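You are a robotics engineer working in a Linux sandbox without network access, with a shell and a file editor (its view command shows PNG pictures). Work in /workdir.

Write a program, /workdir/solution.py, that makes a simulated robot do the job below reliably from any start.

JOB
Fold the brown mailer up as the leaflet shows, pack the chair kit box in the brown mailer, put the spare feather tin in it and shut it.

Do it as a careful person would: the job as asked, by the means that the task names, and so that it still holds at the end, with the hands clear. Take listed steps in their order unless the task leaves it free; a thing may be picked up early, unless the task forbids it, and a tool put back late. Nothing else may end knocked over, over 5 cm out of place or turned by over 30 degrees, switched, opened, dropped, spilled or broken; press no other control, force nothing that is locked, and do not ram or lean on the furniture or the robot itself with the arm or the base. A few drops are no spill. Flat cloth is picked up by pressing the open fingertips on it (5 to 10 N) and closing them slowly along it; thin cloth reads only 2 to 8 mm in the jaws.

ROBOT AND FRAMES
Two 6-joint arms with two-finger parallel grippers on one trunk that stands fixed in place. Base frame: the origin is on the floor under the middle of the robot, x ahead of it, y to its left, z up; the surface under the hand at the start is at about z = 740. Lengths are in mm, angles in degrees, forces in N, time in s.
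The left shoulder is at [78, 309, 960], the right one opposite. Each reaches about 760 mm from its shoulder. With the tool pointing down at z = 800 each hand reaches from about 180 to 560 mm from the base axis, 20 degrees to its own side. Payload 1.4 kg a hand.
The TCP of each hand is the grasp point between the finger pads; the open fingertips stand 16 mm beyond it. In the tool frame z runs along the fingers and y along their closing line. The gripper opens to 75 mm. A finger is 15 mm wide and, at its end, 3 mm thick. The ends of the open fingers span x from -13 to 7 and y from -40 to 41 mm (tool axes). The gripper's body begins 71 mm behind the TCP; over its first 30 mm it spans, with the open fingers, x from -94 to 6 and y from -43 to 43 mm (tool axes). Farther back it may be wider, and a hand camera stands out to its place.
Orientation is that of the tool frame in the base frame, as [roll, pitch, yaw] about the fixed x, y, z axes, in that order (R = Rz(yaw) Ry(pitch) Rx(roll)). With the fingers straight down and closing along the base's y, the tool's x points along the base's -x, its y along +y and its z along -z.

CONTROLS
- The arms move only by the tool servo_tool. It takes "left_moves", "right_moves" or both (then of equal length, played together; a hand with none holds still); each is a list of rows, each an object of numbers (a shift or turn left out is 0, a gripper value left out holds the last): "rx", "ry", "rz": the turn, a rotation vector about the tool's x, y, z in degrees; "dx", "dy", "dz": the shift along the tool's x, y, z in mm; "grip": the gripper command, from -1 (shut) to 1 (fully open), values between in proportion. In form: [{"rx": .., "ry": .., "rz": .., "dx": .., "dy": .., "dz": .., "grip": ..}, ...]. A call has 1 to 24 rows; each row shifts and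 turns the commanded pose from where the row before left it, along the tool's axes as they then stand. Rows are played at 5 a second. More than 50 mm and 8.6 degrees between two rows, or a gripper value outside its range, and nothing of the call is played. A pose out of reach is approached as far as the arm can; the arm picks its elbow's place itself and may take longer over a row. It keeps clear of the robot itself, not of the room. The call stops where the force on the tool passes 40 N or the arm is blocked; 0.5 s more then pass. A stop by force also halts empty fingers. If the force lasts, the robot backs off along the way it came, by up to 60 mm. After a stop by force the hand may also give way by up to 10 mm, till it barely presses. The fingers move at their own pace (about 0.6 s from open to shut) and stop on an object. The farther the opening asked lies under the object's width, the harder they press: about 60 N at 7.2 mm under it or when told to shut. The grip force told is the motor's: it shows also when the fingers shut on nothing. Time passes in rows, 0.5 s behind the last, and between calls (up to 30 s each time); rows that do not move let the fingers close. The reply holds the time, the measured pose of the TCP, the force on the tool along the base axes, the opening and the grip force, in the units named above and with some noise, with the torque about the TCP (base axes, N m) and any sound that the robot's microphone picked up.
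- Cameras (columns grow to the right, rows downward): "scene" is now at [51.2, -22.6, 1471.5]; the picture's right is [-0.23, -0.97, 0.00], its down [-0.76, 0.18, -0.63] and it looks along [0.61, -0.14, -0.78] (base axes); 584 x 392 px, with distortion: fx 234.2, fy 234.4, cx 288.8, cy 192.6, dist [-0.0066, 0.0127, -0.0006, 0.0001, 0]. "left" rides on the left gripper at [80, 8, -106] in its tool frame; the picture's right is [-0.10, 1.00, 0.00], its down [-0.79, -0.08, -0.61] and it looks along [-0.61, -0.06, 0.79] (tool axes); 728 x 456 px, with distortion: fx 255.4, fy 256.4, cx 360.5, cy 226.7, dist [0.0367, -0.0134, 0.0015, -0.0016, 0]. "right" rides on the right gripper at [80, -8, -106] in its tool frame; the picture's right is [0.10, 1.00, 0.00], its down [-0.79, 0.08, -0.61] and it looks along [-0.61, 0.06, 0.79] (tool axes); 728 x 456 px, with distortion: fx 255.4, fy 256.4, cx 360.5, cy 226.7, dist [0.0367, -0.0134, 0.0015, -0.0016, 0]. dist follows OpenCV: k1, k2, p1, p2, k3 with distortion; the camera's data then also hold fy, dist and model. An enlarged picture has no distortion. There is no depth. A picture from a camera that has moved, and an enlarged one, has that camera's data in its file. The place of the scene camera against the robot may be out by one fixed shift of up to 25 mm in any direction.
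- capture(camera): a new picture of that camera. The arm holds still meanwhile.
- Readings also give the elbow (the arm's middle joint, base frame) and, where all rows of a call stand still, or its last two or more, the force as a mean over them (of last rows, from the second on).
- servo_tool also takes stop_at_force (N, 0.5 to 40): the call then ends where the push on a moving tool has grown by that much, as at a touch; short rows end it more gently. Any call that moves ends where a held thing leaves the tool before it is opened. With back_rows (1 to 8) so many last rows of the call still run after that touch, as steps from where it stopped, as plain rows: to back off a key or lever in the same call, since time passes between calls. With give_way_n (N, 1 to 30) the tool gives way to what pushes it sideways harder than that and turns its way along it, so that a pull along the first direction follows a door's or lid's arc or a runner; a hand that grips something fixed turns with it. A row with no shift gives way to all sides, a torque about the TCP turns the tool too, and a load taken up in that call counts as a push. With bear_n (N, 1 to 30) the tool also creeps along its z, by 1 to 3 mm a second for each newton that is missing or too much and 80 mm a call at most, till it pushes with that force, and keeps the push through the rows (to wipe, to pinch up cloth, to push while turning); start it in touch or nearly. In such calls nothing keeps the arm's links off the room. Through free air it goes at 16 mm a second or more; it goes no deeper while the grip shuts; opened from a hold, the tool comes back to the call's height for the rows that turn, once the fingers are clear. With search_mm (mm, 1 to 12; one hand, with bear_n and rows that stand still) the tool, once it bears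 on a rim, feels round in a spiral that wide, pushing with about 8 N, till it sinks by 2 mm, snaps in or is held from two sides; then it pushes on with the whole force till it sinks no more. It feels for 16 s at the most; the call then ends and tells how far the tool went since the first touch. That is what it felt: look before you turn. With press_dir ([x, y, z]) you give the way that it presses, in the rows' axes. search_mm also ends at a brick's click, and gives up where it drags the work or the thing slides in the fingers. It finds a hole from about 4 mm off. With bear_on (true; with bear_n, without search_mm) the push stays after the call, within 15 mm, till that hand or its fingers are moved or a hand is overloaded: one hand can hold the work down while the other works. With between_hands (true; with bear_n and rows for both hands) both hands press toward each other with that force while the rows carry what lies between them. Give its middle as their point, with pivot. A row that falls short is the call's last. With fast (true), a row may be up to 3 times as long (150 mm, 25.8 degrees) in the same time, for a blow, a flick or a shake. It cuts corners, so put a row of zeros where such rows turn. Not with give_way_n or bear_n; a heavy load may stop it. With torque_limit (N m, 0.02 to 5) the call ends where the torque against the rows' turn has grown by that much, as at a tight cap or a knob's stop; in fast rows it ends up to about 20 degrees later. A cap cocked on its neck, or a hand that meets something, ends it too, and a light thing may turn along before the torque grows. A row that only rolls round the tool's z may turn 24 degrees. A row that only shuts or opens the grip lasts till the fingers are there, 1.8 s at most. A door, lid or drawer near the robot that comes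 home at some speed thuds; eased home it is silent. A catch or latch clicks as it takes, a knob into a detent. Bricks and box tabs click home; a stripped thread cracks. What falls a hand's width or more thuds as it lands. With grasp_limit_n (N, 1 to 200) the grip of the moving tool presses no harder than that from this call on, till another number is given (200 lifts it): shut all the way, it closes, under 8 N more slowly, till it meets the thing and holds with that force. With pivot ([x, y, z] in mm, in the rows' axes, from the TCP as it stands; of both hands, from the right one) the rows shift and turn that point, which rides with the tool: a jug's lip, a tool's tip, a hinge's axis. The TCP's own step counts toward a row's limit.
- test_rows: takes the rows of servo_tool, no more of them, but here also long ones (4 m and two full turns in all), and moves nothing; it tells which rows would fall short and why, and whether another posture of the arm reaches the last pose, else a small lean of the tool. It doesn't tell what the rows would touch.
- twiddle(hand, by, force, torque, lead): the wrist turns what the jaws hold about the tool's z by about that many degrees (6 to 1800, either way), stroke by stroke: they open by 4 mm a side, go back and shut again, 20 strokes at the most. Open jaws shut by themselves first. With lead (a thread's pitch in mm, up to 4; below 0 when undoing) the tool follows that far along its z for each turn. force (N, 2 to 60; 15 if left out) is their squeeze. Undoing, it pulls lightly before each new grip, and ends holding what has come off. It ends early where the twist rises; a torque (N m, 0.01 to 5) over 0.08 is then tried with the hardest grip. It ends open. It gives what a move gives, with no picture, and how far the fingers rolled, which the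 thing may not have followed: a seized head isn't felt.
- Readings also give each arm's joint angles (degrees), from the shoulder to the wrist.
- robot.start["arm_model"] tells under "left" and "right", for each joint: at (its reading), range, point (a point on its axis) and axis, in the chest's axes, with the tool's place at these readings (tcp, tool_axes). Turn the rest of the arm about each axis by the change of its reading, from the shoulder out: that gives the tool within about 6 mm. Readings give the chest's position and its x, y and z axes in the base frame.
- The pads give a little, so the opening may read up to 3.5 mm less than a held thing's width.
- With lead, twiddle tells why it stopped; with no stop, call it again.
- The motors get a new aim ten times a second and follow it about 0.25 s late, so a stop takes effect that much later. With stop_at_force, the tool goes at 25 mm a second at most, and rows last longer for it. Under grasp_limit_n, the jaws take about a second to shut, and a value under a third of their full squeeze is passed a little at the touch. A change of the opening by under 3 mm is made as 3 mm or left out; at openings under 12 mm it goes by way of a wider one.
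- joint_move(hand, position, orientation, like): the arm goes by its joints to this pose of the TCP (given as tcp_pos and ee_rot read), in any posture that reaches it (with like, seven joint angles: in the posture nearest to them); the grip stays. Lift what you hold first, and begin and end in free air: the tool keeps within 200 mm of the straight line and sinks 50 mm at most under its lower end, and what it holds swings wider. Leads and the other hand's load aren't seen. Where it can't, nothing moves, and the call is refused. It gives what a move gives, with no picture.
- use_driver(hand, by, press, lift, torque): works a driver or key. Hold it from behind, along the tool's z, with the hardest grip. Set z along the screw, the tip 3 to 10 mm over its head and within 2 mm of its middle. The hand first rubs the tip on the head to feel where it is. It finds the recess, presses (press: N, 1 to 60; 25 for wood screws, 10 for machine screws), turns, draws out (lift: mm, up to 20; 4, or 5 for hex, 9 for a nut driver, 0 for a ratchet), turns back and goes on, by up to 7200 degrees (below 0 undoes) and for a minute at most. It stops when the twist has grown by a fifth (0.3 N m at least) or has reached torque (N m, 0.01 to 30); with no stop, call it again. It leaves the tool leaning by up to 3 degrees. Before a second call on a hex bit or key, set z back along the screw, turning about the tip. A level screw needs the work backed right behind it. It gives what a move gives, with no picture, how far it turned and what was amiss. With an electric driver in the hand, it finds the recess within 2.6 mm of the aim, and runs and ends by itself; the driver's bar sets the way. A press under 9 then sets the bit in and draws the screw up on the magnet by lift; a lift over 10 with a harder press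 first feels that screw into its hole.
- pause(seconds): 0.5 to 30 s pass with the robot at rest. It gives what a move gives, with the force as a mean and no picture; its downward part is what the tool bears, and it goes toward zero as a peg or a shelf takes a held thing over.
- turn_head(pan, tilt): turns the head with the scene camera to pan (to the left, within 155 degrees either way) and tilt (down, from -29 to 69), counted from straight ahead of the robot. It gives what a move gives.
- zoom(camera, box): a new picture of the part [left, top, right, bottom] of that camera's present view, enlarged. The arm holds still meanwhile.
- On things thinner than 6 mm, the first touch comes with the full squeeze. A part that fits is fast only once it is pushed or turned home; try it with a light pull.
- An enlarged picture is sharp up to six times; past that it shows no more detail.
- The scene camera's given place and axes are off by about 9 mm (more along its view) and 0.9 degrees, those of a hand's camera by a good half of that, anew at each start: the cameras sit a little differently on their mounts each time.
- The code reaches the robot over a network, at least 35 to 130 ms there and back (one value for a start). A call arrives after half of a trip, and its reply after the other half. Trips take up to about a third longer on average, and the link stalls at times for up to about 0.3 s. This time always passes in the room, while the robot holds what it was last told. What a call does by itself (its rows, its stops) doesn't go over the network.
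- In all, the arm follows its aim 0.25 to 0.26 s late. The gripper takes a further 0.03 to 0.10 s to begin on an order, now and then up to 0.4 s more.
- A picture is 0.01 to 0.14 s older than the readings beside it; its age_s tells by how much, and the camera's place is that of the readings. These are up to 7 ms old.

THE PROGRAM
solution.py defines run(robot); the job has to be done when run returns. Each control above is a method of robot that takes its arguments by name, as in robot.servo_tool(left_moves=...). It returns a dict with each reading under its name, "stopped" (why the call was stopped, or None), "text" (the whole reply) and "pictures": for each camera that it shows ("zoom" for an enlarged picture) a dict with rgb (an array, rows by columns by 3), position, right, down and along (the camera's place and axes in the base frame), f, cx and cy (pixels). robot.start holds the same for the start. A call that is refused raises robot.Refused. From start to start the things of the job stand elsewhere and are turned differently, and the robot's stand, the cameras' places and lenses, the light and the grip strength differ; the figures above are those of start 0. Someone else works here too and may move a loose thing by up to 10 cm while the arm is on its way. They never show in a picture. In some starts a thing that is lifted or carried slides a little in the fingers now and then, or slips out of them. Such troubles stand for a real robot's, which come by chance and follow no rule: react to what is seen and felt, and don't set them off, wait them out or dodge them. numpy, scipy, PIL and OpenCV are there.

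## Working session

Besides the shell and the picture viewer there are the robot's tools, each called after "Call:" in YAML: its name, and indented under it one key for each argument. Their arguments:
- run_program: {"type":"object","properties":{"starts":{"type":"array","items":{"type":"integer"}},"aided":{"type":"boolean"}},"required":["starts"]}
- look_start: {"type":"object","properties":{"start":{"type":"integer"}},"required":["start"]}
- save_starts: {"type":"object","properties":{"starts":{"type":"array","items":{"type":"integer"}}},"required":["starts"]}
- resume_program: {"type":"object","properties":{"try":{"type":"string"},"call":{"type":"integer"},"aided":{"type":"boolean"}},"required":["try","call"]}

Start 0 reads:
time_s: 0.0
left_tcp_pos: [357.8, 484.8, 951.0]
left_ee_rot: [179.3, 0.2, -179.9]
left_force: [0.1, 0.4, -0.2]
left_ft_torque: [-0.01, 0.01, -0.04]
left_width: 74.9
left_gripper_force: 0.1
left_joint angles: [-28.2, 25.6, 0.0, 79.6, 74.2, 90.5, -28.0]
left_elbow: [178.0, 362.9, 1198.1]
right_tcp_pos: [323.9, -224.3, 995.3]
right_ee_rot: [179.8, -0.3, 179.9]
right_force: [-0.2, -0.8, 0.2]
right_ft_torque: [0.02, -0.02, -0.01]
right_width: 74.9
right_gripper_force: 0.1
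right_joint angles: [13.7, 10.1, 0.0, 90.1, 80.0, 89.8, 13.8]
right_elbow: [123.9, -284.0, 1220.0]
chest position: [-0.1, 0.1, 960.0]
chest axes: [[1.0, 0.0, 0.0], [0.0, 1.0, 0.0], [0.0, 0.0, 1.0]]
head pan, tilt: [-13.1, 51.0]
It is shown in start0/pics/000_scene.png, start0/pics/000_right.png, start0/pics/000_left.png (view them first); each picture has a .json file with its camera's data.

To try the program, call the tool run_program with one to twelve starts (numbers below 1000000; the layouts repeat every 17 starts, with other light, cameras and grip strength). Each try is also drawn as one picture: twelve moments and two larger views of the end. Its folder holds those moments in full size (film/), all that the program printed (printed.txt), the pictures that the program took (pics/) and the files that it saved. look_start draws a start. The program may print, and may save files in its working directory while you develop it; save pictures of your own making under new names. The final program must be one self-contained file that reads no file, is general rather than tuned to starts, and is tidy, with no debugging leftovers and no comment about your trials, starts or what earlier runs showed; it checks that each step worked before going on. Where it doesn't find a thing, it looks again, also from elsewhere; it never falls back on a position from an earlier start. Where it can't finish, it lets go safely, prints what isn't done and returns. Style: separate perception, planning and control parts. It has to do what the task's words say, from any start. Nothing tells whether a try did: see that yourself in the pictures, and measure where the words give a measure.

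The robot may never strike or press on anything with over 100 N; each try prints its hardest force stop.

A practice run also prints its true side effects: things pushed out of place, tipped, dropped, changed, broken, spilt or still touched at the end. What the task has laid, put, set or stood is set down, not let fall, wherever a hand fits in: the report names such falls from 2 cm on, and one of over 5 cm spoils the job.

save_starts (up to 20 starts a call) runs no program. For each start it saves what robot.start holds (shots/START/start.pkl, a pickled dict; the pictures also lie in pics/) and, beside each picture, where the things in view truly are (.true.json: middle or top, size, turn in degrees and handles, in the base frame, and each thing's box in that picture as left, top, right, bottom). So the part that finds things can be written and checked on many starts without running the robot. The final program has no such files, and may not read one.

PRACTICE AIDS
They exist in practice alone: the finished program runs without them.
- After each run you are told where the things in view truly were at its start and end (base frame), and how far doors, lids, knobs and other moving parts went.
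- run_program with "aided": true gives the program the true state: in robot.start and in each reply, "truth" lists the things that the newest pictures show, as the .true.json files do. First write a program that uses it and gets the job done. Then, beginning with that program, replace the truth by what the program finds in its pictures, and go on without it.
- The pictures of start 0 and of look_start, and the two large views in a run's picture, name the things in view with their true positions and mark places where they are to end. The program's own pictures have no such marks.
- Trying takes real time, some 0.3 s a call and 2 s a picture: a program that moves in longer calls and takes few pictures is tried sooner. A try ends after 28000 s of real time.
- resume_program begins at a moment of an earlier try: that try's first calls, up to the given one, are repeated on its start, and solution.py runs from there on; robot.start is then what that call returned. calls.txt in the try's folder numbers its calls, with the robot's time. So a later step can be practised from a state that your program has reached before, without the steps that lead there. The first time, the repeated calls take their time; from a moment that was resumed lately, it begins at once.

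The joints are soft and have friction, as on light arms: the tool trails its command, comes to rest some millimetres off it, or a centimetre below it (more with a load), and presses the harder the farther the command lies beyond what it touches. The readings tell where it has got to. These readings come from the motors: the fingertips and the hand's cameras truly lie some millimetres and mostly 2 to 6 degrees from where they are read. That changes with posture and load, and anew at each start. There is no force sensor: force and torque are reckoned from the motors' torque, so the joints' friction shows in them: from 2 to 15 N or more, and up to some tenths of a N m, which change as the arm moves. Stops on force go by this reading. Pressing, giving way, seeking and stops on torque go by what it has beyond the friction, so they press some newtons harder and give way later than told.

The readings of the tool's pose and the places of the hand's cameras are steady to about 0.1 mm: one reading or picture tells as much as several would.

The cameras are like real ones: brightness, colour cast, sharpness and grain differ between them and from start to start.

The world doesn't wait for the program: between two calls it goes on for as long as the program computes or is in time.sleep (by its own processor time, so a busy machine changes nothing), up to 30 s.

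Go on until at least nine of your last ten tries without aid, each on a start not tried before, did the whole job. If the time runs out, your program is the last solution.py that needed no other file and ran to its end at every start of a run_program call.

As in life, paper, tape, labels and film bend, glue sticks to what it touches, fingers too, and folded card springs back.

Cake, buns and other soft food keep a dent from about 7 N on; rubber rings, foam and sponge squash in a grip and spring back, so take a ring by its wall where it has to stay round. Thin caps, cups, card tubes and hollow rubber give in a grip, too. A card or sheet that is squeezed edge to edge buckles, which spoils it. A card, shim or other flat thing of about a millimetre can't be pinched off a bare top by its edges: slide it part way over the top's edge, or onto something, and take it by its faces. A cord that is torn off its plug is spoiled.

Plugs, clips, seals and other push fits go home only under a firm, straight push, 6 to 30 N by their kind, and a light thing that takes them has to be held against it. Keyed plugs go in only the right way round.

```bash
cd /workdir; ls -laR . | head -50; nproc; free -g; python3 -c "import numpy, scipy, cv2, PIL; print(numpy.__version__, scipy.__version__, cv2.__version__)"; cat start0/pics/*.json
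```

```text
.:
total 16
drwxr-xr-x  4 agent agent 4096 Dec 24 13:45 .
drwxr-xr-x 22 root  root  4096 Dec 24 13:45 ..
drwxr-xr-x  2 agent agent 4096 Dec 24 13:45 pics
drwxr-xr-x  3 agent agent 4096 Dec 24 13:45 start0

./pics:
total 8
drwxr-xr-x 2 agent agent 4096 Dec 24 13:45 .
drwxr-xr-x 4 agent agent 4096 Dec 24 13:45 ..

./start0:
total 12
drwxr-xr-x 3 agent agent 4096 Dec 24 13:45 .
drwxr-xr-x 4 agent agent 4096 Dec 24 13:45 ..
drwxr-xr-x 2 agent agent 4096 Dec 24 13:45 pics

./start0/pics:
total 1112
drwxr-xr-x 2 agent agent   4096 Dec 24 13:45 .
drwxr-xr-x 3 agent agent   4096 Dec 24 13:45 ..
-rw-r--r-- 1 agent agent    276 Jan  1  1970 000_left.json
-rw-r--r-- 1 agent agent 377064 Jan  1  1970 000_left.png
-rw-r--r-- 1 agent agent    276 Jan  1  1970 000_right.json
-rw-r--r-- 1 agent agent 415181 Jan  1  1970 000_right.png
-rw-r--r-- 1 agent agent    274 Jan  1  1970 000_scene.json
-rw-r--r-- 1 agent agent 319408 Jan  1  1970 000_scene.png
2
               total        used        free      shared  buff/cache   available
Mem:               3           0           3           0           0           3
Swap:              0           0           0
2.3.5 1.16.1 4.12.0
{"position": [277.8, 491.7, 1056.7], "right": [0.0967, 0.9953, 0.0126], "down": [0.7851, -0.0841, 0.6136], "along": [0.6118, -0.0494, -0.7895], "f": 255.4, "cx": 360.5, "cy": 226.7, "fy": 256.4, "dist": [0.0367, -0.0134, 0.0015, -0.0016, 0], "model": "radial", "age_s": 0.026}{"position": [244.3, -232.5, 1101.5], "right": [-0.0951, 0.9954, 0.0033], "down": [0.7905, 0.0735, 0.6081], "along": [0.6051, 0.0603, -0.7939], "f": 255.4, "cx": 360.5, "cy": 226.7, "fy": 256.4, "dist": [0.0367, -0.0134, 0.0015, -0.0016, 0], "model": "radial", "age_s": 0.037}{"position": [51.2, -22.6, 1471.5], "right": [-0.2267, -0.974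, 0.0], "down": [-0.7567, 0.1761, -0.6296], "along": [0.6132, -0.1427, -0.7769], "f": 234.2, "cx": 288.8, "cy": 192.6, "fy": 234.4, "dist": [-0.0066, 0.0127, -0.0006, 0.0001, 0], "model": "radial", "age_s": 0.032}
```

View /workdir/start0/pics/000_scene.png

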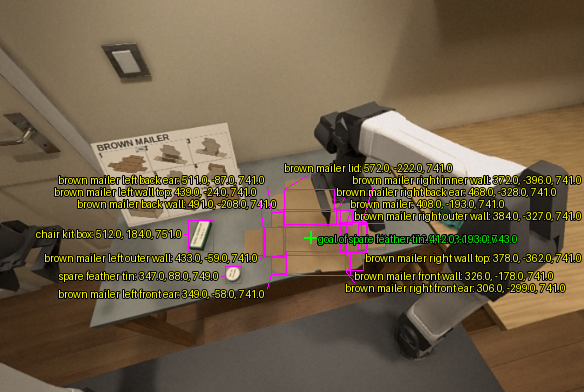

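View /workdir/start0/pics/000_right.png

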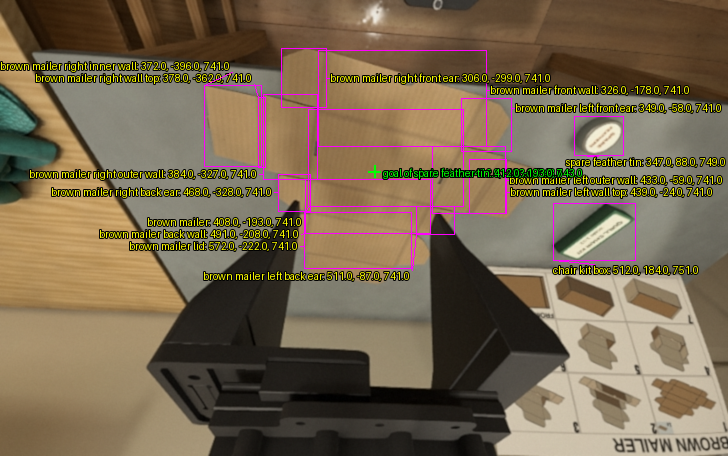

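View /workdir/start0/pics/000_left.png

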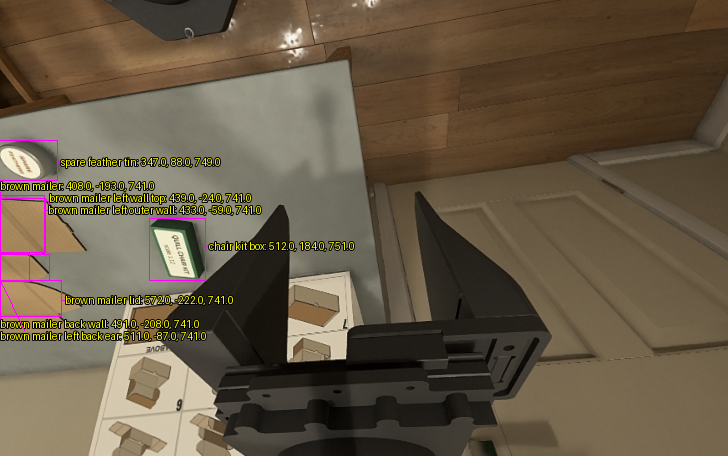

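Call:
save_starts:
  starts: [0,1,2,3,4,5,6,7,8,9,10,11,12,13,14,15,16]

```text
shots/0: start.pkl, pics/000_scene.true.json, pics/000_right.true.json, pics/000_left.true.json
shots/1: start.pkl, pics/000_scene.true.json, pics/000_right.true.json, pics/000_left.true.json
shots/2: start.pkl, pics/000_scene.true.json, pics/000_right.true.json, pics/000_left.true.json
shots/3: start.pkl, pics/000_scene.true.json, pics/000_right.true.json, pics/000_left.true.json
shots/4: start.pkl, pics/000_scene.true.json, pics/000_right.true.json, pics/000_left.true.json
shots/5: start.pkl, pics/000_scene.true.json, pics/000_right.true.json, pics/000_left.true.json
shots/6: start.pkl, pics/000_scene.true.json, pics/000_right.true.json, pics/000_left.true.json
shots/7: start.pkl, pics/000_scene.true.json, pics/000_right.true.json, pics/000_left.true.json
shots/8: start.pkl, pics/000_scene.true.json, pics/000_right.true.json, pics/000_left.true.json
shots/9: start.pkl, pics/000_scene.true.json, pics/000_right.true.json, pics/000_left.true.json
shots/10: start.pkl, pics/000_scene.true.json, pics/000_right.true.json, pics/000_left.true.json
shots/11: start.pkl, pics/000_scene.true.json, pics/000_right.true.json, pics/000_left.true.json
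shots/12: start.pkl, pics/000_scene.true.json, pics/000_right.true.json, pics/000_left.true.json
shots/13: start.pkl, pics/000_scene.true.json, pics/000_right.true.json, pics/000_left.true.json
shots/14: start.pkl, pics/000_scene.true.json, pics/000_right.true.json, pics/000_left.true.json
shots/15: start.pkl, pics/000_scene.true.json, pics/000_right.true.json, pics/000_left.true.json
shots/16: start.pkl, pics/000_scene.true.json, pics/000_right.true.json, pics/000_left.true.json
```

```bash
cd /workdir; ls -R shots | head -40; cat shots/0/pics/*scene*.true.json; python3 -c "
import pickle
d=pickle.load(open('shots/0/start.pkl','rb'))
for k,v in d.items():
    if k!='pictures': print(k,':',v)
print(d['pictures']['scene'].keys())
"
```

```text
shots:
0
1
10
11
12
13
14
15
16
2
3
4
5
6
7
8
9

shots/0:
pics
start.pkl

shots/0/pics:
000_left.json
000_left.png
000_left.true.json
000_right.json
000_right.png
000_right.true.json
000_scene.json
000_scene.png
000_scene.true.json

shots/1:
pics
start.pkl

shots/1/pics:
000_left.json
{"time_s": 0.0, "things": [{"name": "brown mailer", "centre": [408.0, -193.0, 741.0], "size": [206.0, 103.0, 3.0], "yaw": -100.0, "tilt": 0, "foot_top_z": [740.0, 743.0], "box": [283, 224, 346, 255]}, {"name": "chair kit box", "centre": [512.0, 184.0, 751.0], "size": [105.0, 46.0, 22.0], "yaw": -18.0, "tilt": 0, "foot_top_z": [740.0, 762.0], "box": [188, 220, 213, 251]}, {"name": "brown mailer inside", "top": [412.0, -193.0, 743.0], "size": [162.0, 76.0], "yaw": -100.0}, {"name": "spare feather tin", "centre": [347.0, 88.0, 749.0], "size": [45.0, 45.0, 19.0], "yaw": -21.0, "tilt": 0, "foot_top_z": [740.0, 759.0], "box": [225, 266, 241, 283]}, {"name": "brown mailer front wall", "centre": [326.0, -178.0, 741.0], "moves": "turns", "axis": [0.18, 0.98,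 0.0], "pivot": [358.0, -184.0, 741.0], "now": 0.0, "shut_open": [90.0, 0.0], "box": [286, 251, 350, 275]}, {"name": "brown mailer right front ear", "centre": [306.0, -299.0, 741.0], "handles": [[306.0, -316.0, 741.0]], "moves": "turns", "axis": [-0.98, 0.18, 0.0], "pivot": [307.0, -276.0, 741.0], "now": -0.0, "shut_open": [90.0, 0.0], "box": [345, 251, 363, 270]}, {"name": "brown mailer right outer wall", "centre": [384.0, -327.0, 741.0], "moves": "turns", "axis": [-0.98, 0.18, 0.0], "pivot": [390.0, -294.0, 741.0], "now": -0.0, "shut_open": [90.0, 0.0], "box": [340, 222, 366, 252]}, {"name": "brown mailer right wall top", "centre": [378.0, -362.0, 741.0], "moves": "turns", "axis": [-0.98, 0.18, 0.0], "pivot": [379.0, -358.0, 741.0], "now": -0.0, "shut_open": [90.0, 0.0], "box": [358, 224, 367, 249]}, {"name": "brown mailer left front ear", "centre": [349.0, -58.0, 741.0], "handles": [[356.0, -42.0, 741.0]], "moves": "turns", "axis": [0.98, -0.18, 0.0], "pivot": [343.0, -79.0, 741.0], "now": -0.0, "shut_open": [90.0, 0.0], "box": [271, 256, 286, 274]}, {"name": "brown mailer back wall", "centre": [491.0, -208.0, 741.0], "moves": "turns", "axis": [-0.18, -0.98, 0.0], "pivot": [459.0, -202.0, 741.0], "now": -0.0, "shut_open": [90.0, 0.0], "box": [283, 209, 340, 227]}, {"name": "brown mailer right back ear", "centre": [468.0, -328.0, 741.0], "handles": [[461.0, -344.0, 741.0]], "moves": "turns", "axis": [-0.98, 0.18, 0.0], "pivot": [474.0, -306.0, 741.0], "now": 0.0, "shut_open": [90.0, 0.0], "box": [336, 210, 352, 224]}, {"name": "brown mailer right inner wall", "centre": [372.0, -396.0, 741.0], "handles": [[368.0, -420.0, 741.0]], "moves": "turns", "axis": [-0.98, 0.18, 0.0], "pivot": [378.0, -365.0, 741.0], "now": -0.0, "shut_open": [90.0, 0.0], "box": [361, 223, 385, 249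]}, {"name": "brown mailer left outer wall", "centre": [433.0, -59.0, 741.0], "moves": "turns", "axis": [0.98, -0.18, 0.0], "pivot": [427.0, -91.0, 741.0], "now": -0.0, "shut_open": [90.0, 0.0], "box": [264, 227, 285, 257]}, {"name": "brown mailer left wall top", "centre": [439.0, -24.0, 741.0], "moves": "turns", "axis": [0.98, -0.18, 0.0], "pivot": [438.0, -27.0, 741.0], "now": -0.0, "shut_open": [90.0, 0.0], "box": [263, 229, 265, 255]}, {"name": "brown mailer left back ear", "centre": [511.0, -87.0, 741.0], "handles": [[511.0, -69.0, 741.0]], "moves": "turns", "axis": [0.98, -0.18, 0.0], "pivot": [510.0, -109.0, 741.0], "now": 0.0, "shut_open": [90.0, 0.0], "box": [271, 212, 284, 227]}, {"name": "brown mailer lid", "centre": [572.0, -222.0, 741.0], "moves": "turns", "axis": [-0.18, -0.98, 0.0], "pivot": [523.0, -213.0, 741.0], "now": -0.0, "shut_open": [90.0, 0.0], "box": [284, 189, 334, 211]}]}stopped : None
text : time_s: 0.0
left_tcp_pos: [357.8, 484.8, 951.0]
left_ee_rot: [179.3, 0.2, -179.9]
left_force: [0.1, 0.4, -0.2]
left_ft_torque: [-0.01, 0.01, -0.04]
left_width: 74.9
left_gripper_force: 0.1
left_joint angles: [-28.2, 25.6, 0.0, 79.6, 74.2, 90.5, -28.0]
left_elbow: [178.0, 362.9, 1198.1]
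right_tcp_pos: [323.9, -224.3, 995.3]
right_ee_rot: [179.8, -0.3, 179.9]
right_force: [-0.2, -0.8, 0.2]
right_ft_torque: [0.02, -0.02, -0.01]
right_width: 74.9
right_gripper_force: 0.1
right_joint angles: [13.7, 10.1, 0.0, 90.1, 80.0, 89.8, 13.8]
right_elbow: [123.9, -284.0, 1220.0]
chest position: [-0.1, 0.1, 960.0]
chest axes: [[1.0, 0.0, 0.0], [0.0, 1.0, 0.0], [0.0, 0.0, 1.0]]
head pan, tilt: [-13.1, 51.0]
time_s : 0.0
left_tcp_pos : [357.8, 484.8, 951.0]
left_ee_rot : [179.3, 0.2, -179.9]
left_force : [0.1, 0.4, -0.2]
left_ft_torque : [-0.01, 0.01, -0.04]
left_width : 74.9
left_gripper_force : 0.1
left_joint angles : [-28.2, 25.6, 0.0, 79.6, 74.2, 90.5, -28.0]
left_elbow : [178.0, 362.9, 1198.1]
right_tcp_pos : [323.9, -224.3, 995.3]
right_ee_rot : [179.8, -0.3, 179.9]
right_force : [-0.2, -0.8, 0.2]
right_ft_torque : [0.02, -0.02, -0.01]
right_width : 74.9
right_gripper_force : 0.1
right_joint angles : [13.7, 10.1, 0.0, 90.1, 80.0, 89.8, 13.8]
right_elbow : [123.9, -284.0, 1220.0]
chest position : [-0.1, 0.1, 960.0]
chest axes : [[1.0, 0.0, 0.0], [0.0, 1.0, 0.0], [0.0, 0.0, 1.0]]
head pan, tilt : [-13.1, 51.0]
arm_model : {'left': {'at': [-28.16, 25.64, 0.0, 79.61, 74.23, 90.54, -28.04], 'range': [[-148.0, 173.0], [-88.0, 118.0], [0.0, 0.0], [2.0, 175.0], [-88.0, 88.0], [2.0, 178.0], [-118.0, 118.0]], 'point': [[60.0, 300.0, -40.9], [77.6, 309.4, 0.0], [77.6, 309.4, 0.0], [178.4, 363.3, 238.0], [400.7, 482.3, 231.5], [436.1, 501.3, 157.9], [401.4, 483.1, 122.2]], 'axis': [[0.0, 0.0, -1.0], [-0.4719, 0.8816, 0.0], [0.0, 0.0, 0.0], [-0.4719, 0.8816, 0.0], [-0.4719, 0.8816, 0.0], [0.8816, 0.4719, 0.0092], [-0.0037, -0.0126, 0.9999]], 'slides': [False, False, False, False, False, False, False], 'tcp': [357.9, 484.7, -9.0], 'tool_axes': [[-1.0, -0.002, -0.0037], [-0.0021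, 0.9999, 0.0126], [0.0037, 0.0126, -0.9999]]}, 'right': {'at': [13.71, 10.11, 0.0, 90.14, 79.99, 89.77, 13.76], 'range': [[-148.0, 173.0], [-88.0, 118.0], [0.0, 0.0], [2.0, 175.0], [-88.0, 88.0], [2.0, 178.0], [-118.0, 118.0]], 'point': [[60.0, -300.0, -40.9], [79.4, -295.2, 0.0], [79.4, -295.2, 0.0], [124.4, -284.3, 259.9], [369.0, -224.6, 275.4], [407.1, -215.3, 201.2], [368.5, -224.6, 166.1]], 'axis': [[0.0, 0.0, 1.0], [-0.237, 0.9715, 0.0], [0.0, 0.0, 0.0], [-0.237, 0.9715, 0.0], [-0.237, 0.9715, 0.0], [-0.9715, -0.237, 0.0043], [-0.0051, 0.0029, -1.0]], 'slides': [False, False, False, False, False, False, False], 'tcp': [323.9, -224.2, 35.3], 'tool_axes': [[-1.0, 0.0009, 0.0051], [0.0009, 1.0, 0.0029], [-0.0051, 0.0029, -1.0]]}}
dict_keys(['position', 'right', 'down', 'along', 'f', 'cx', 'cy', 'fy', 'dist', 'model', 'age_s', 'rgb'])
```

```bash
cd /workdir; mkdir -p work; cat > work/mont.py <<'EOF'
import sys, numpy as np
from PIL import Image, ImageDraw
def mont(files,out,cols=3,scale=1.0,labels=None):
    ims=[Image.open(f).convert('RGB') if isinstance(f,str) else Image.fromarray(f) for f in files]
    ims=[i.resize((int(i.width*scale),int(i.height*scale)),Image.LANCZOS) for i in ims]
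    w=max(i.width for i in ims);h=max(i.height for i in ims)
    rows=(len(ims)+cols-1)//cols
    M=Image.new('RGB',(w*cols,h*rows))
    for k,i in enumerate(ims):
        M.paste(i,((k%cols)*w,(k//cols)*h))
        l=labels[k] if labels else (files[k][-30:] if isinstance(files[k],str) else str(k))
        ImageDraw.Draw(M).text(((k%cols)*w+3,(k//cols)*h+3),l,fill=(255,255,0))
    M.save(out)
if __name__=='__main__':
    mont(sys.argv[4:],sys.argv[1],int(sys.argv[2]),float(sys.argv[3]))
EOF
python3 work/mont.py work/m1.png 3 1 shots/{0,1,2,3,4,5,6,7,8}/pics/000_scene.png
python3 work/mont.py work/m2.png 3 1 shots/{9,10,11,12,13,14,15,16}/pics/000_scene.png
python3 - <<'EOF'
import json,pickle
for s in range(17):
    T={}
    for c in ['scene','left','right']:
        for t in json.load(open(f'shots/{s}/pics/000_{c}.true.json'))['things']:
            T[t['name']]=t
    d=pickle.load(open(f'shots/{s}/start.pkl','rb'))
    print(s,d['left_tcp_pos'],d['right_tcp_pos'],d['head pan, tilt'],d['chest position'])
    for n,t in T.items():
        if 'size' in t: print('   ',n,t.get('centre',t.get('top')),t['size'],t['yaw'])
    print('   ',[n.replace('brown mailer ','') for n,t in T.items() if 'size' not in t].__len__())
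EOF
```

```text
0 [357.8, 484.8, 951.0] [323.9, -224.3, 995.3] [-13.1, 51.0] [-0.1, 0.1, 960.0]
    brown mailer [408.0, -193.0, 741.0] [206.0, 103.0, 3.0] -100.0
    chair kit box [512.0, 184.0, 751.0] [105.0, 46.0, 22.0] -18.0
    brown mailer inside [412.0, -193.0, 743.0] [162.0, 76.0] -100.0
    spare feather tin [347.0, 88.0, 749.0] [45.0, 45.0, 19.0] -21.0
    12
1 [275.6, 441.9, 987.8] [305.6, -132.6, 1004.8] [-7.0, 57.0] [0.1, -0.1, 959.8]
    brown mailer [457.0, -191.0, 741.0] [206.0, 103.0, 3.0] -156.0
    chair kit box [481.0, 237.0, 751.0] [105.0, 46.0, 22.0] 123.0
    brown mailer inside [458.0, -195.0, 743.0] [162.0, 76.0] -156.0
    spare feather tin [430.0, 114.0, 749.0] [45.0, 45.0, 19.0] -138.0
    12
2 [312.0, 115.7, 952.4] [344.2, -193.0, 952.1] [-0.3, 57.1] [0.1, 0.1, 959.9]
    brown mailer [306.0, -139.0, 741.0] [206.0, 103.0, 3.0] -99.0
    chair kit box [374.0, 238.0, 751.0] [105.0, 46.0, 22.0] 49.0
    brown mailer inside [310.0, -140.0, 743.0] [162.0, 76.0] -99.0
    spare feather tin [234.0, 107.0, 749.0] [45.0, 45.0, 19.0] 80.0
    12
3 [265.8, 453.7, 1014.5] [306.0, -134.9, 977.0] [-4.2, 57.2] [-0.1, -0.2, 959.8]
    brown mailer [274.0, -166.0, 741.0] [206.0, 103.0, 3.0] -85.0
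    chair kit box [263.0, 306.0, 751.0] [105.0, 46.0, 22.0] 100.0
    brown mailer inside [278.0, -165.0, 743.0] [162.0, 76.0] -85.0
    spare feather tin [278.0, 143.0, 749.0] [45.0, 45.0, 19.0] -159.0
    12
4 [316.7, 103.4, 950.4] [294.6, -156.6, 992.1] [-14.7, 63.4] [0.0, 0.1, 960.1]
    brown mailer [349.0, -184.0, 741.0] [206.0, 103.0, 3.0] -112.0
    chair kit box [295.0, 55.0, 751.0] [105.0, 46.0, 22.0] 150.0
    brown mailer inside [353.0, -185.0, 743.0] [162.0, 76.0] -112.0
    spare feather tin [256.0, 201.0, 749.0] [45.0, 45.0, 19.0] 142.0
    mailer leaflet [579.0, 245.0, 873.0] [420.0, 193.0, 265.0] -86.0
    11
5 [338.5, 204.8, 951.4] [318.9, -100.2, 951.6] [-3.2, 68.5] [-0.0, -0.1, 960.0]
    brown mailer [333.0, -86.0, 741.0] [206.0, 103.0, 3.0] -104.0
    chair kit box [415.0, 236.0, 751.0] [105.0, 46.0, 22.0] 153.0
    brown mailer inside [337.0, -87.0, 743.0] [162.0, 76.0] -104.0
    spare feather tin [224.0, 109.0, 749.0] [45.0, 45.0, 19.0] 68.0
    12
6 [270.9, 36.9, 952.0] [310.6, -283.2, 951.3] [-16.1, 61.3] [0.1, -0.0, 959.9]
    brown mailer [439.0, -318.0, 741.0] [206.0, 103.0, 3.0] -112.0
    chair kit box [381.0, 185.0, 751.0] [105.0, 46.0, 22.0] 158.0
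    brown mailer inside [442.0, -320.0, 743.0] [162.0, 76.0] -112.0
    spare feather tin [475.0, -39.0, 749.0] [45.0, 45.0, 19.0] -115.0
    12
7 [242.3, 483.8, 1016.4] [263.3, -68.5, 1000.4] [11.2, 60.8] [-0.0, 0.1, 960.1]
    brown mailer [408.0, -96.0, 741.0] [206.0, 103.0, 3.0] -89.0
    chair kit box [422.0, 315.0, 751.0] [105.0, 46.0, 22.0] 169.0
    brown mailer inside [412.0, -96.0, 743.0] [162.0, 76.0] -89.0
    spare feather tin [489.0, 209.0, 749.0] [45.0, 45.0, 19.0] 166.0
    12
8 [316.6, 104.5, 951.8] [347.6, -186.2, 951.1] [1.3, 63.4] [-0.1, 0.0, 960.1]
    brown mailer [416.0, -217.0, 741.0] [206.0, 103.0, 3.0] -58.0
    chair kit box [488.0, 302.0, 751.0] [105.0, 46.0, 22.0] 97.0
    brown mailer inside [419.0, -215.0, 743.0] [162.0, 76.0] -58.0
    spare feather tin [362.0, 133.0, 749.0] [45.0, 45.0, 19.0] -175.0
    12
9 [269.4, 39.3, 974.5] [317.6, -233.1, 1007.0] [-10.5, 62.1] [0.0, 0.0, 960.1]
    brown mailer [445.0, -173.0, 741.0] [206.0, 103.0, 3.0] -97.0
    chair kit box [432.0, 157.0, 751.0] [105.0, 46.0, 22.0] 117.0
    brown mailer inside [449.0, -173.0, 743.0] [162.0, 76.0] -97.0
    spare feather tin [301.0, 21.0, 749.0] [45.0, 45.0, 19.0] 55.0
    12
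10 [299.8, 394.1, 950.7] [311.2, -242.8, 1009.2] [-9.5, 57.5] [0.1, 0.2, 960.2]
    brown mailer [395.0, -289.0, 741.0] [206.0, 103.0, 3.0] -76.0
    chair kit box [488.0, 100.0, 751.0] [105.0, 46.0, 22.0] 144.0
    brown mailer inside [399.0, -288.0, 743.0] [162.0, 76.0] -76.0
    spare feather tin [385.0, 109.0, 749.0] [45.0, 45.0, 19.0] 115.0
    12
11 [314.2, 357.6, 950.1] [264.8, -364.7, 999.3] [-12.7, 67.7] [-0.1, -0.0, 960.1]
    brown mailer [262.0, -310.0, 741.0] [206.0, 103.0, 3.0] -87.0
    chair kit box [355.0, 214.0, 751.0] [105.0, 46.0, 22.0] 178.0
    brown mailer inside [266.0, -310.0, 743.0] [162.0, 76.0] -87.0
    spare feather tin [349.0, -26.0, 749.0] [45.0, 45.0, 19.0] 124.0
    12
12 [272.9, 13.9, 952.4] [317.5, -315.1, 1016.6] [-1.5, 63.8] [0.1, 0.3, 960.2]
    brown mailer [329.0, -244.0, 741.0] [206.0, 103.0, 3.0] -91.0
    chair kit box [233.0, 151.0, 751.0] [105.0, 46.0, 22.0] 85.0
    brown mailer inside [333.0, -244.0, 743.0] [162.0, 76.0] -91.0
    spare feather tin [364.0, 66.0, 749.0] [45.0, 45.0, 19.0] -46.0
    12
13 [335.2, 207.7, 952.5] [312.3, -115.5, 952.5] [-3.2, 60.7] [0.0, -0.1, 960.0]
    brown mailer [357.0, -107.0, 741.0] [206.0, 103.0, 3.0] -42.0
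    chair kit box [374.0, 287.0, 751.0] [105.0, 46.0, 22.0] 113.0
    brown mailer inside [360.0, -104.0, 743.0] [162.0, 76.0] -42.0
    spare feather tin [321.0, 175.0, 749.0] [45.0, 45.0, 19.0] -100.0
    12
14 [314.4, 237.3, 1003.8] [296.5, -407.0, 948.1] [30.5, 56.6] [0.1, 0.0, 959.9]
    brown mailer [326.0, -97.0, 741.0] [206.0, 103.0, 3.0] -95.0
    chair kit box [296.0, 391.0, 751.0] [105.0, 46.0, 22.0] -1.0
    brown mailer inside [330.0, -97.0, 743.0] [162.0, 76.0] -95.0
    spare feather tin [230.0, 296.0, 749.0] [45.0, 45.0, 19.0] -84.0
    mailer leaflet [561.0, 343.0, 873.0] [420.0, 193.0, 265.0] -90.0
    11
15 [271.4, 35.4, 952.0] [358.1, -283.0, 951.4] [-6.8, 63.8] [-0.1, 0.1, 960.0]
    brown mailer [264.0, -251.0, 741.0] [206.0, 103.0, 3.0] -67.0
    chair kit box [335.0, 213.0, 751.0] [105.0, 46.0, 22.0] 108.0
    brown mailer inside [268.0, -250.0, 743.0] [162.0, 76.0] -67.0
    spare feather tin [201.0, 95.0, 749.0] [45.0, 45.0, 19.0] -12.0
    12
16 [311.9, 362.2, 949.3] [328.4, -311.0, 952.6] [-30.8, 64.5] [0.0, 0.0, 959.8]
    brown mailer [348.0, -336.0, 741.0] [206.0, 103.0, 3.0] -46.0
    chair kit box [364.0, 134.0, 751.0] [105.0, 46.0, 22.0] -43.0
    brown mailer inside [351.0, -334.0, 743.0] [162.0, 76.0] -46.0
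    spare feather tin [375.0, 30.0, 749.0] [45.0, 45.0, 19.0] -55.0
    12
```

View /workdir/work/m1.png

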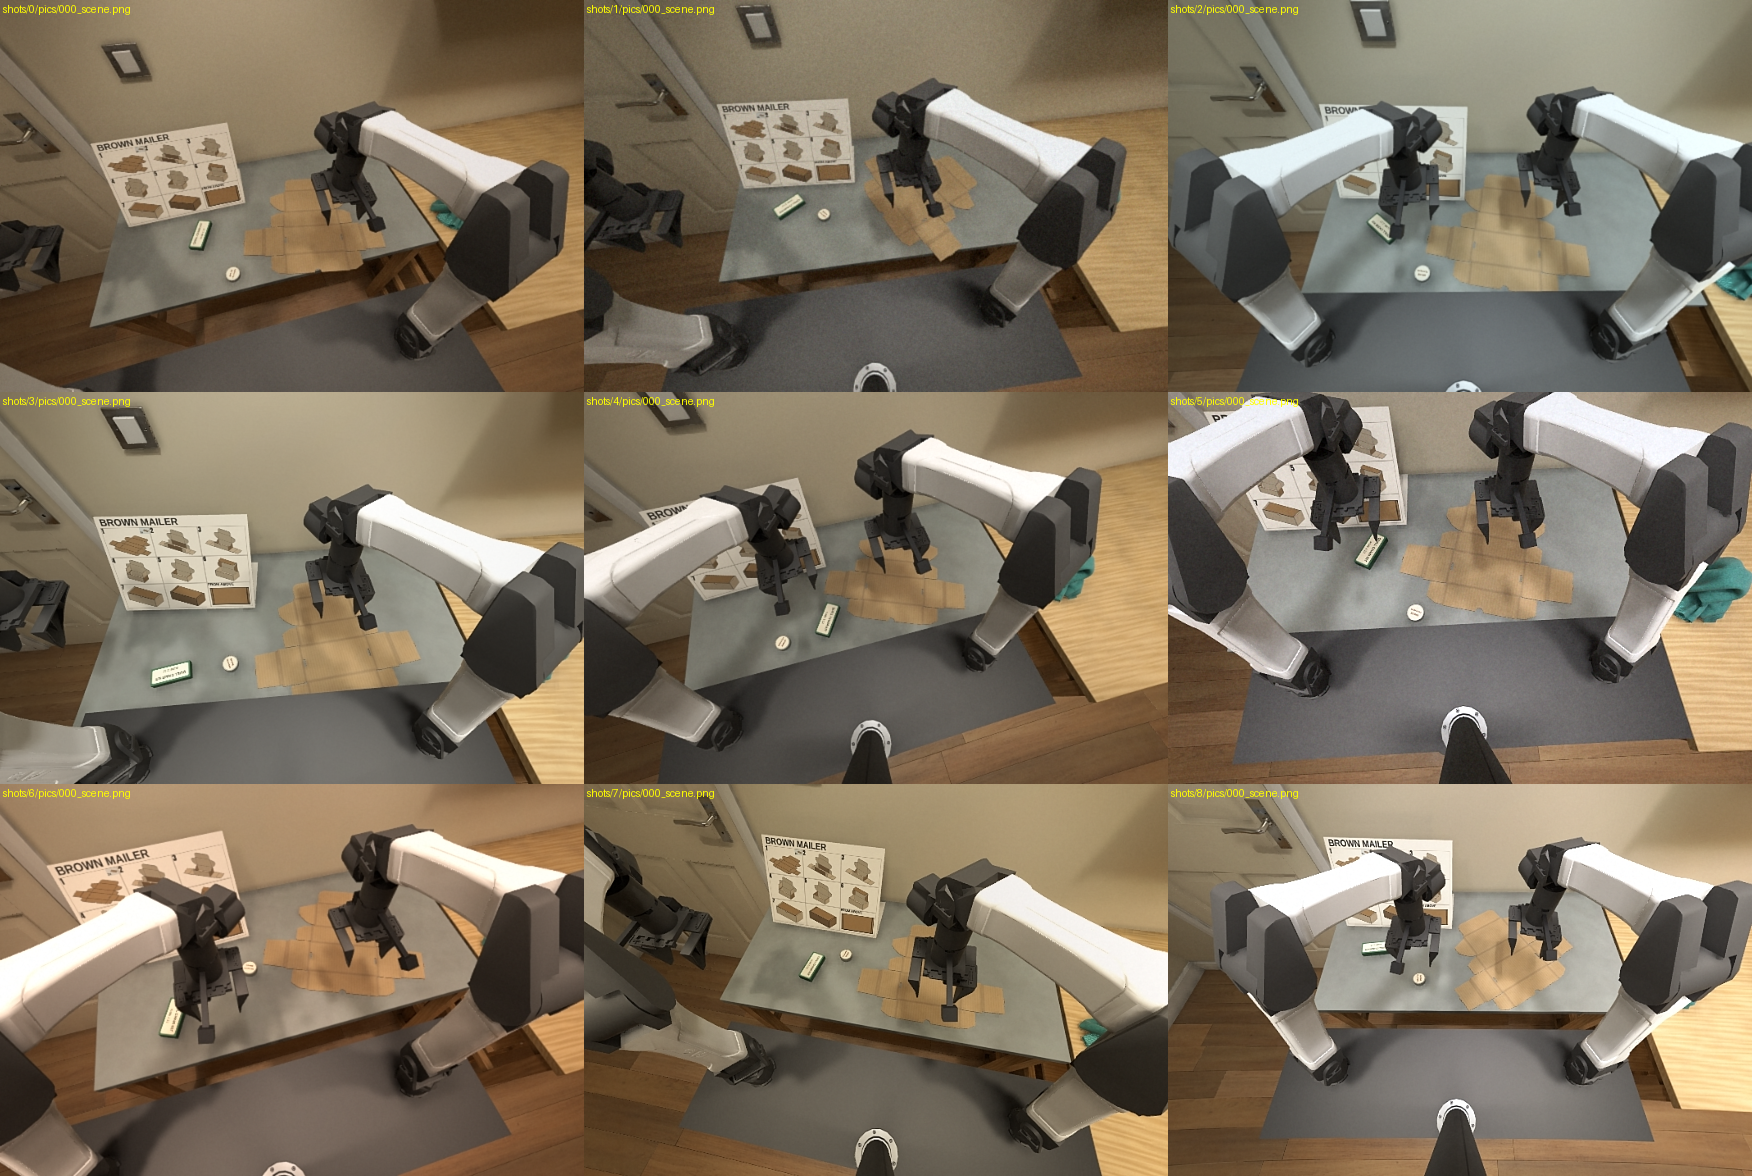

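View /workdir/work/m2.png

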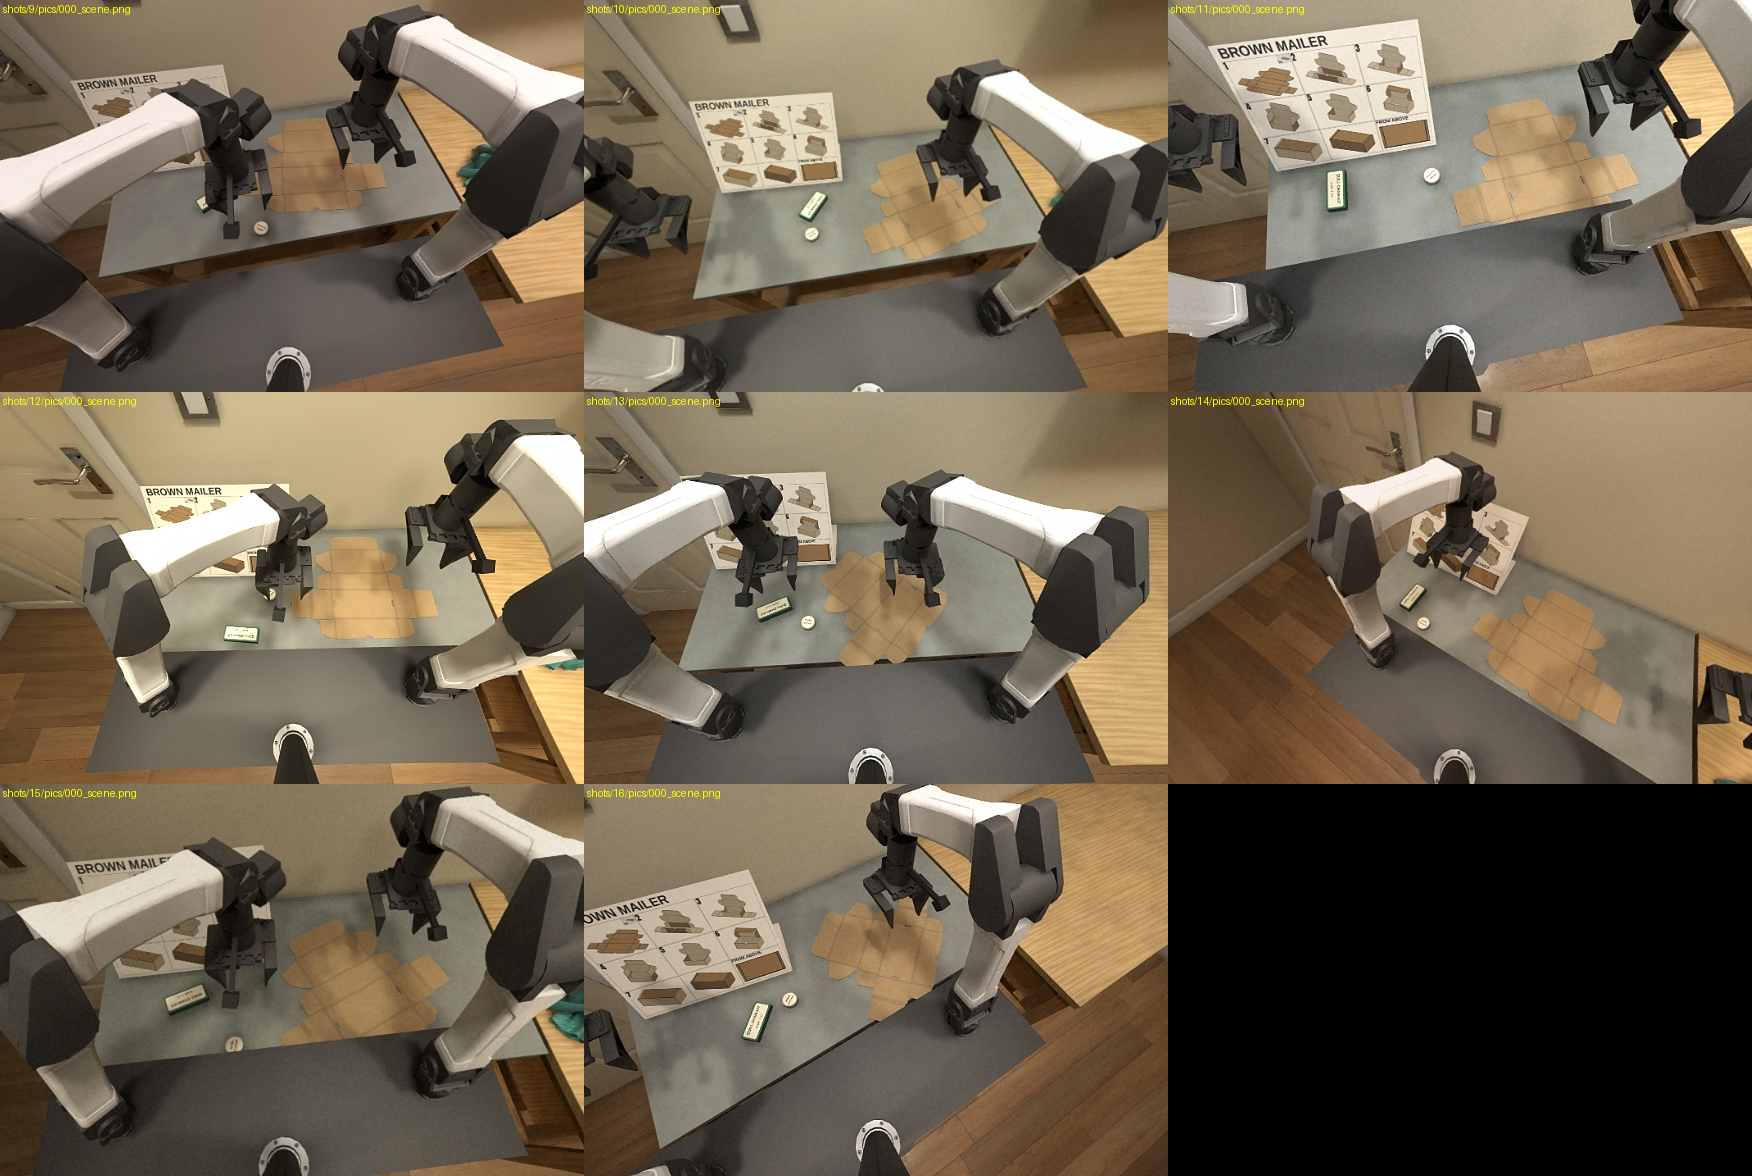

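```bash
cd /workdir; cat > solution.py <<'EOF'
import numpy as np
def run(robot):
    print([k for k in robot.start]); 
    print(robot.start.get('truth'))
    r=robot.zoom(camera='scene',box=[30,10,280,180]); print(r['text'])
    for b in [[45,35,125,100],[105,30,185,92],[170,22,250,85],[60,85,135,140],[120,75,195,130],[180,70,260,125],[75,125,145,175],[130,115,205,165],[195,108,270,158],[270,80,480,240]]:
        r=robot.zoom(camera='scene',box=b)
    print({k:v for k,v in r['pictures']['zoom'].items() if k!='rgb'})
    print(r['pictures']['zoom']['rgb'].shape)
    print([m for m in dir(robot)])
EOF
```

```text
(no output)
```

Call:
run_program:
  starts: [11]
  aided: true

```text
start 11: the program ran to its end; ended at 1 s after 11 calls; force stops 0; side effects: none; picture: runs/002_start11/film.png
truly, at the start (base frame, mm): brown mailer middle [262.0, -310.0, 741.0], turned -87.0 degrees; chair kit box middle [355.0, 214.0, 751.0], turned 178.0 degrees; brown mailer inside top [266.0, -310.0, 743.0], turned -87.0 degrees; spare feather tin middle [349.0, -26.0, 749.0], turned 124.0 degrees; brown mailer right outer wall middle [269.0, -446.0, 741.0], turned to -0.0 degrees (shut 90.0, open 0.0); brown mailer front wall middle [179.0, -314.0, 741.0], turned to 0.0 degrees (shut 90.0, open 0.0); brown mailer back wall middle [346.0, -306.0, 741.0], turned to -0.0 degrees (shut 90.0, open 0.0); brown mailer right front ear middle [186.0, -437.0, 741.0], turned to -0.0 degrees (shut 90.0, open 0.0); brown mailer right back ear middle [350.0, -429.0, 741.0], turned to 0.0 degrees (shut 90.0, open 0.0); brown mailer right wall top middle [270.0, -482.0, 741.0], turned to -0.0 degrees (shut 90.0, open 0.0); brown mailer right inner wall middle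 [272.0, -517.0, 741.0], turned to -0.0 degrees (shut 90.0, open 0.0); brown mailer lid middle [428.0, -303.0, 741.0], turned to -0.0 degrees (shut 90.0, open 0.0); brown mailer right lid wing middle [434.0, -418.0, 741.0], turned to 0.0 degrees (shut 90.0, open 0.0); brown mailer left outer wall middle [256.0, -175.0, 741.0], turned to -0.0 degrees (shut 90.0, open 0.0); brown mailer left front ear middle [174.0, -192.0, 741.0], turned to -0.0 degrees (shut 90.0, open 0.0); brown mailer left back ear middle [339.0, -184.0, 741.0], turned to 0.0 degrees (shut 90.0, open 0.0)
truly, at the end (base frame, mm): brown mailer middle [262.0, -310.0, 741.0], turned -87.0 degrees; chair kit box middle [355.0, 214.0, 751.0], turned 178.0 degrees; brown mailer inside top [266.0, -310.0, 743.0], turned -87.0 degrees; spare feather tin middle [349.0, -26.0, 749.0], turned 124.0 degrees; brown mailer right outer wall middle [269.0, -446.0, 741.0], turned to -0.0 degrees (shut 90.0, open 0.0); brown mailer front wall middle [179.0, -314.0, 741.0], turned to 0.0 degrees (shut 90.0, open 0.0); brown mailer back wall middle [346.0, -306.0, 741.0], turned to -0.0 degrees (shut 90.0, open 0.0); brown mailer right front ear middle [186.0, -437.0, 741.0], turned to -0.0 degrees (shut 90.0, open 0.0); brown mailer right back ear middle [350.0, -429.0, 741.0], turned to 0.0 degrees (shut 90.0, open 0.0); brown mailer right wall top middle [270.0, -482.0, 741.0], turned to -0.0 degrees (shut 90.0, open 0.0); brown mailer right inner wall middle [272.0, -517.0, 741.0], turned to -0.0 degrees (shut 90.0, open 0.0); brown mailer lid middle [428.0, -303.0, 741.0], turned to -0.0 degrees (shut 90.0, open 0.0); brown mailer right lid wing middle [434.0, -418.0, 741.0], turned to 0.0 degrees (shut 90.0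, open 0.0); brown mailer left outer wall middle [256.0, -175.0, 741.0], turned to -0.0 degrees (shut 90.0, open 0.0); brown mailer left front ear middle [174.0, -192.0, 741.0], turned to -0.0 degrees (shut 90.0, open 0.0); mailer leaflet middle [539.0, 155.0, 873.0], turned -90.0 degrees
truly, parts that move: brown mailer right outer wall turns from 90 (shut) to 0 (open) degrees: -0 at the start, -0 to -0 on the way, -0 at the end; brown mailer front wall turns from 90 (shut) to 0 (open) degrees: 0 at the start, 0 to 0 on the way, 0 at the end; brown mailer back wall turns from 90 (shut) to 0 (open) degrees: -0 at the start, -0 to -0 on the way, -0 at the end; brown mailer right front ear turns from 90 (shut) to 0 (open) degrees: -0 at the start, -0 to -0 on the way, -0 at the end; brown mailer right back ear turns from 90 (shut) to 0 (open) degrees: 0 at the start, 0 to 0 on the way, 0 at the end; brown mailer right wall top turns from 90 (shut) to 0 (open) degrees: -0 at the start, -0 to -0 on the way, -0 at the end; brown mailer right inner wall turns from 90 (shut) to 0 (open) degrees: -0 at the start, -0 to -0 on the way, -0 at the end; brown mailer lid turns from 90 (shut) to 0 (open) degrees: -0 at the start, -0 to -0 on the way, -0 at the end
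 'now': -0.0, 'shut_open': [90.0, 0.0]}, {'name': 'brown mailer right back ear', 'centre': [350.0, -429.0, 741.0], 'handles': [[348.0, -446.0, 741.0]], 'moves': 'turns', 'axis': [-1.0, -0.05, 0.0], 'pivot': [352.0, -406.0, 741.0], 'now': 0.0, 'shut_open': [90.0, 0.0]}, {'name': 'brown mailer right wall top', 'centre': [270.0, -482.0, 741.0], 'moves': 'turns', 'axis': [-1.0, -0.05, 0.0], 'pivot': [270.0, -479.0, 741.0], 'now': -0.0, 'shut_open': [90.0, 0.0]}, {'name': 'brown mailer right inner wall', 'centre': [272.0, -517.0, 741.0], 'handles': [[273.0, -541.0, 741.0]], 'moves': 'turns', 'axis': [-1.0, -0.05, 0.0], 'pivot': [271.0, -485.0, 741.0], 'now': -0.0, 'shut_open': [90.0, 0.0]}, {'name': 'brown mailer lid', 'centre': [428.0, -303.0, 741.0], 'moves': 'turns', 'axis': [0.05, -1.0, 0.0], 'pivot': [379.0, -305.0, 741.0], 'now': -0.0, 'shut_open': [90.0, 0.0]}, {'name': 'brown mailer right lid wing', 'centre': [434.0, -418.0, 741.0], 'handles': [[444.0, -442.0, 741.0]], 'moves': 'turns', 'axis': [-1.0, -0.05, 0.0], 'pivot': [431.0, -395.0, 741.0], 'now': 0.0, 'shut_open': [90.0, 0.0]}, {'name': 'brown mailer left outer wall', 'centre': [256.0, -175.0, 741.0], 'moves': 'turns', 'axis': [1.0, 0.05, 0.0], 'pivot': [257.0, -207.0, 741.0], 'now': -0.0, 'shut_open': [90.0, 0.0]}, {'name': 'brown mailer left front ear', 'centre': [174.0, -192.0, 741.0], 'handles': [[177.0, -175.0, 741.0]], 'moves': 'turns', 'axis': [1.0, 0.05, 0.0], 'pivot': [173.0, -215.0, 741.0], 'now': -0.0, 'shut_open': [90.0, 0.0]}, {'name': 'brown mailer left back ear', 'centre': [339.0, -184.0, 741.0], 'handles': [[334.0, -167.0, 741.0]], 'moves': 'turns', 'axis': [1.0, 0.05, 0.0], 'pivot': [342.0, -207.0, 741.0], 'now': 0.0, 'shut_open': [90.0, 0.0]}]
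2.30 times; it has an f, cx and cy of its own
{'position': array([  24. ,  -15.7, 1446.3]), 'right': array([-0.219 , -0.9757,  0.    ]), 'down': array([-0.9025,  0.2026, -0.38  ]), 'along': array([ 0.3708, -0.0832, -0.925 ]), 'f': 756.5, 'cx': 80.7, 'cy': 275.2, 'age_s': 0.03}
(391, 584, 3)
['Refused', '__class__', '__delattr__', '__dict__', '__dir__', '__doc__', '__eq__', '__firstlineno__', '__format__', '__ge__', '__getattr__', '__getattribute__', '__getstate__', '__gt__', '__hash__', '__init__', '__init_subclass__', '__le__', '__lt__', '__module__', '__ne__', '__new__', '__reduce__', '__reduce_ex__', '__repr__', '__setattr__', '__sizeof__', '__static_attributes__', '__str__', '__subclasshook__', '__weakref__', '_answer', '_n', 'start']
```

```bash
cd /workdir; ls -R runs/002_start11; cat runs/002_start11/calls.txt; python3 work/mont.py work/m1.png 3 1 runs/002_start11/pics/0{02,03,04,05,06,07,08,09,10}*.png
```

```text
runs/002_start11:
calls.txt
film
film.png
pics
printed.txt
solution.py

runs/002_start11/film:
00_0s.png
01_0s.png
02_0s.png
03_0s.png
04_0s.png
05_0s.png
06_1s.png
07_1s.png
08_1s.png
09_1s.png
10_1s.png
11_1s.png

runs/002_start11/pics:
000_left.json
000_left.png
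000_right.json
000_right.png
000_scene.json
000_scene.png
001_zoom.json
001_zoom.png
002_zoom.json
002_zoom.png
003_zoom.json
003_zoom.png
004_zoom.json
004_zoom.png
005_zoom.json
005_zoom.png
006_zoom.json
006_zoom.png
007_zoom.json
007_zoom.png
008_zoom.json
008_zoom.png
009_zoom.json
009_zoom.png
010_zoom.json
010_zoom.png
011_zoom.json
011_zoom.png
1 0.1 s zoom
2 0.1 s zoom
3 0.1 s zoom
4 0.2 s zoom
5 0.2 s zoom
6 0.3 s zoom
7 0.3 s zoom
8 0.4 s zoom
9 0.4 s zoom
10 0.5 s zoom
11 0.5 s zoom
```

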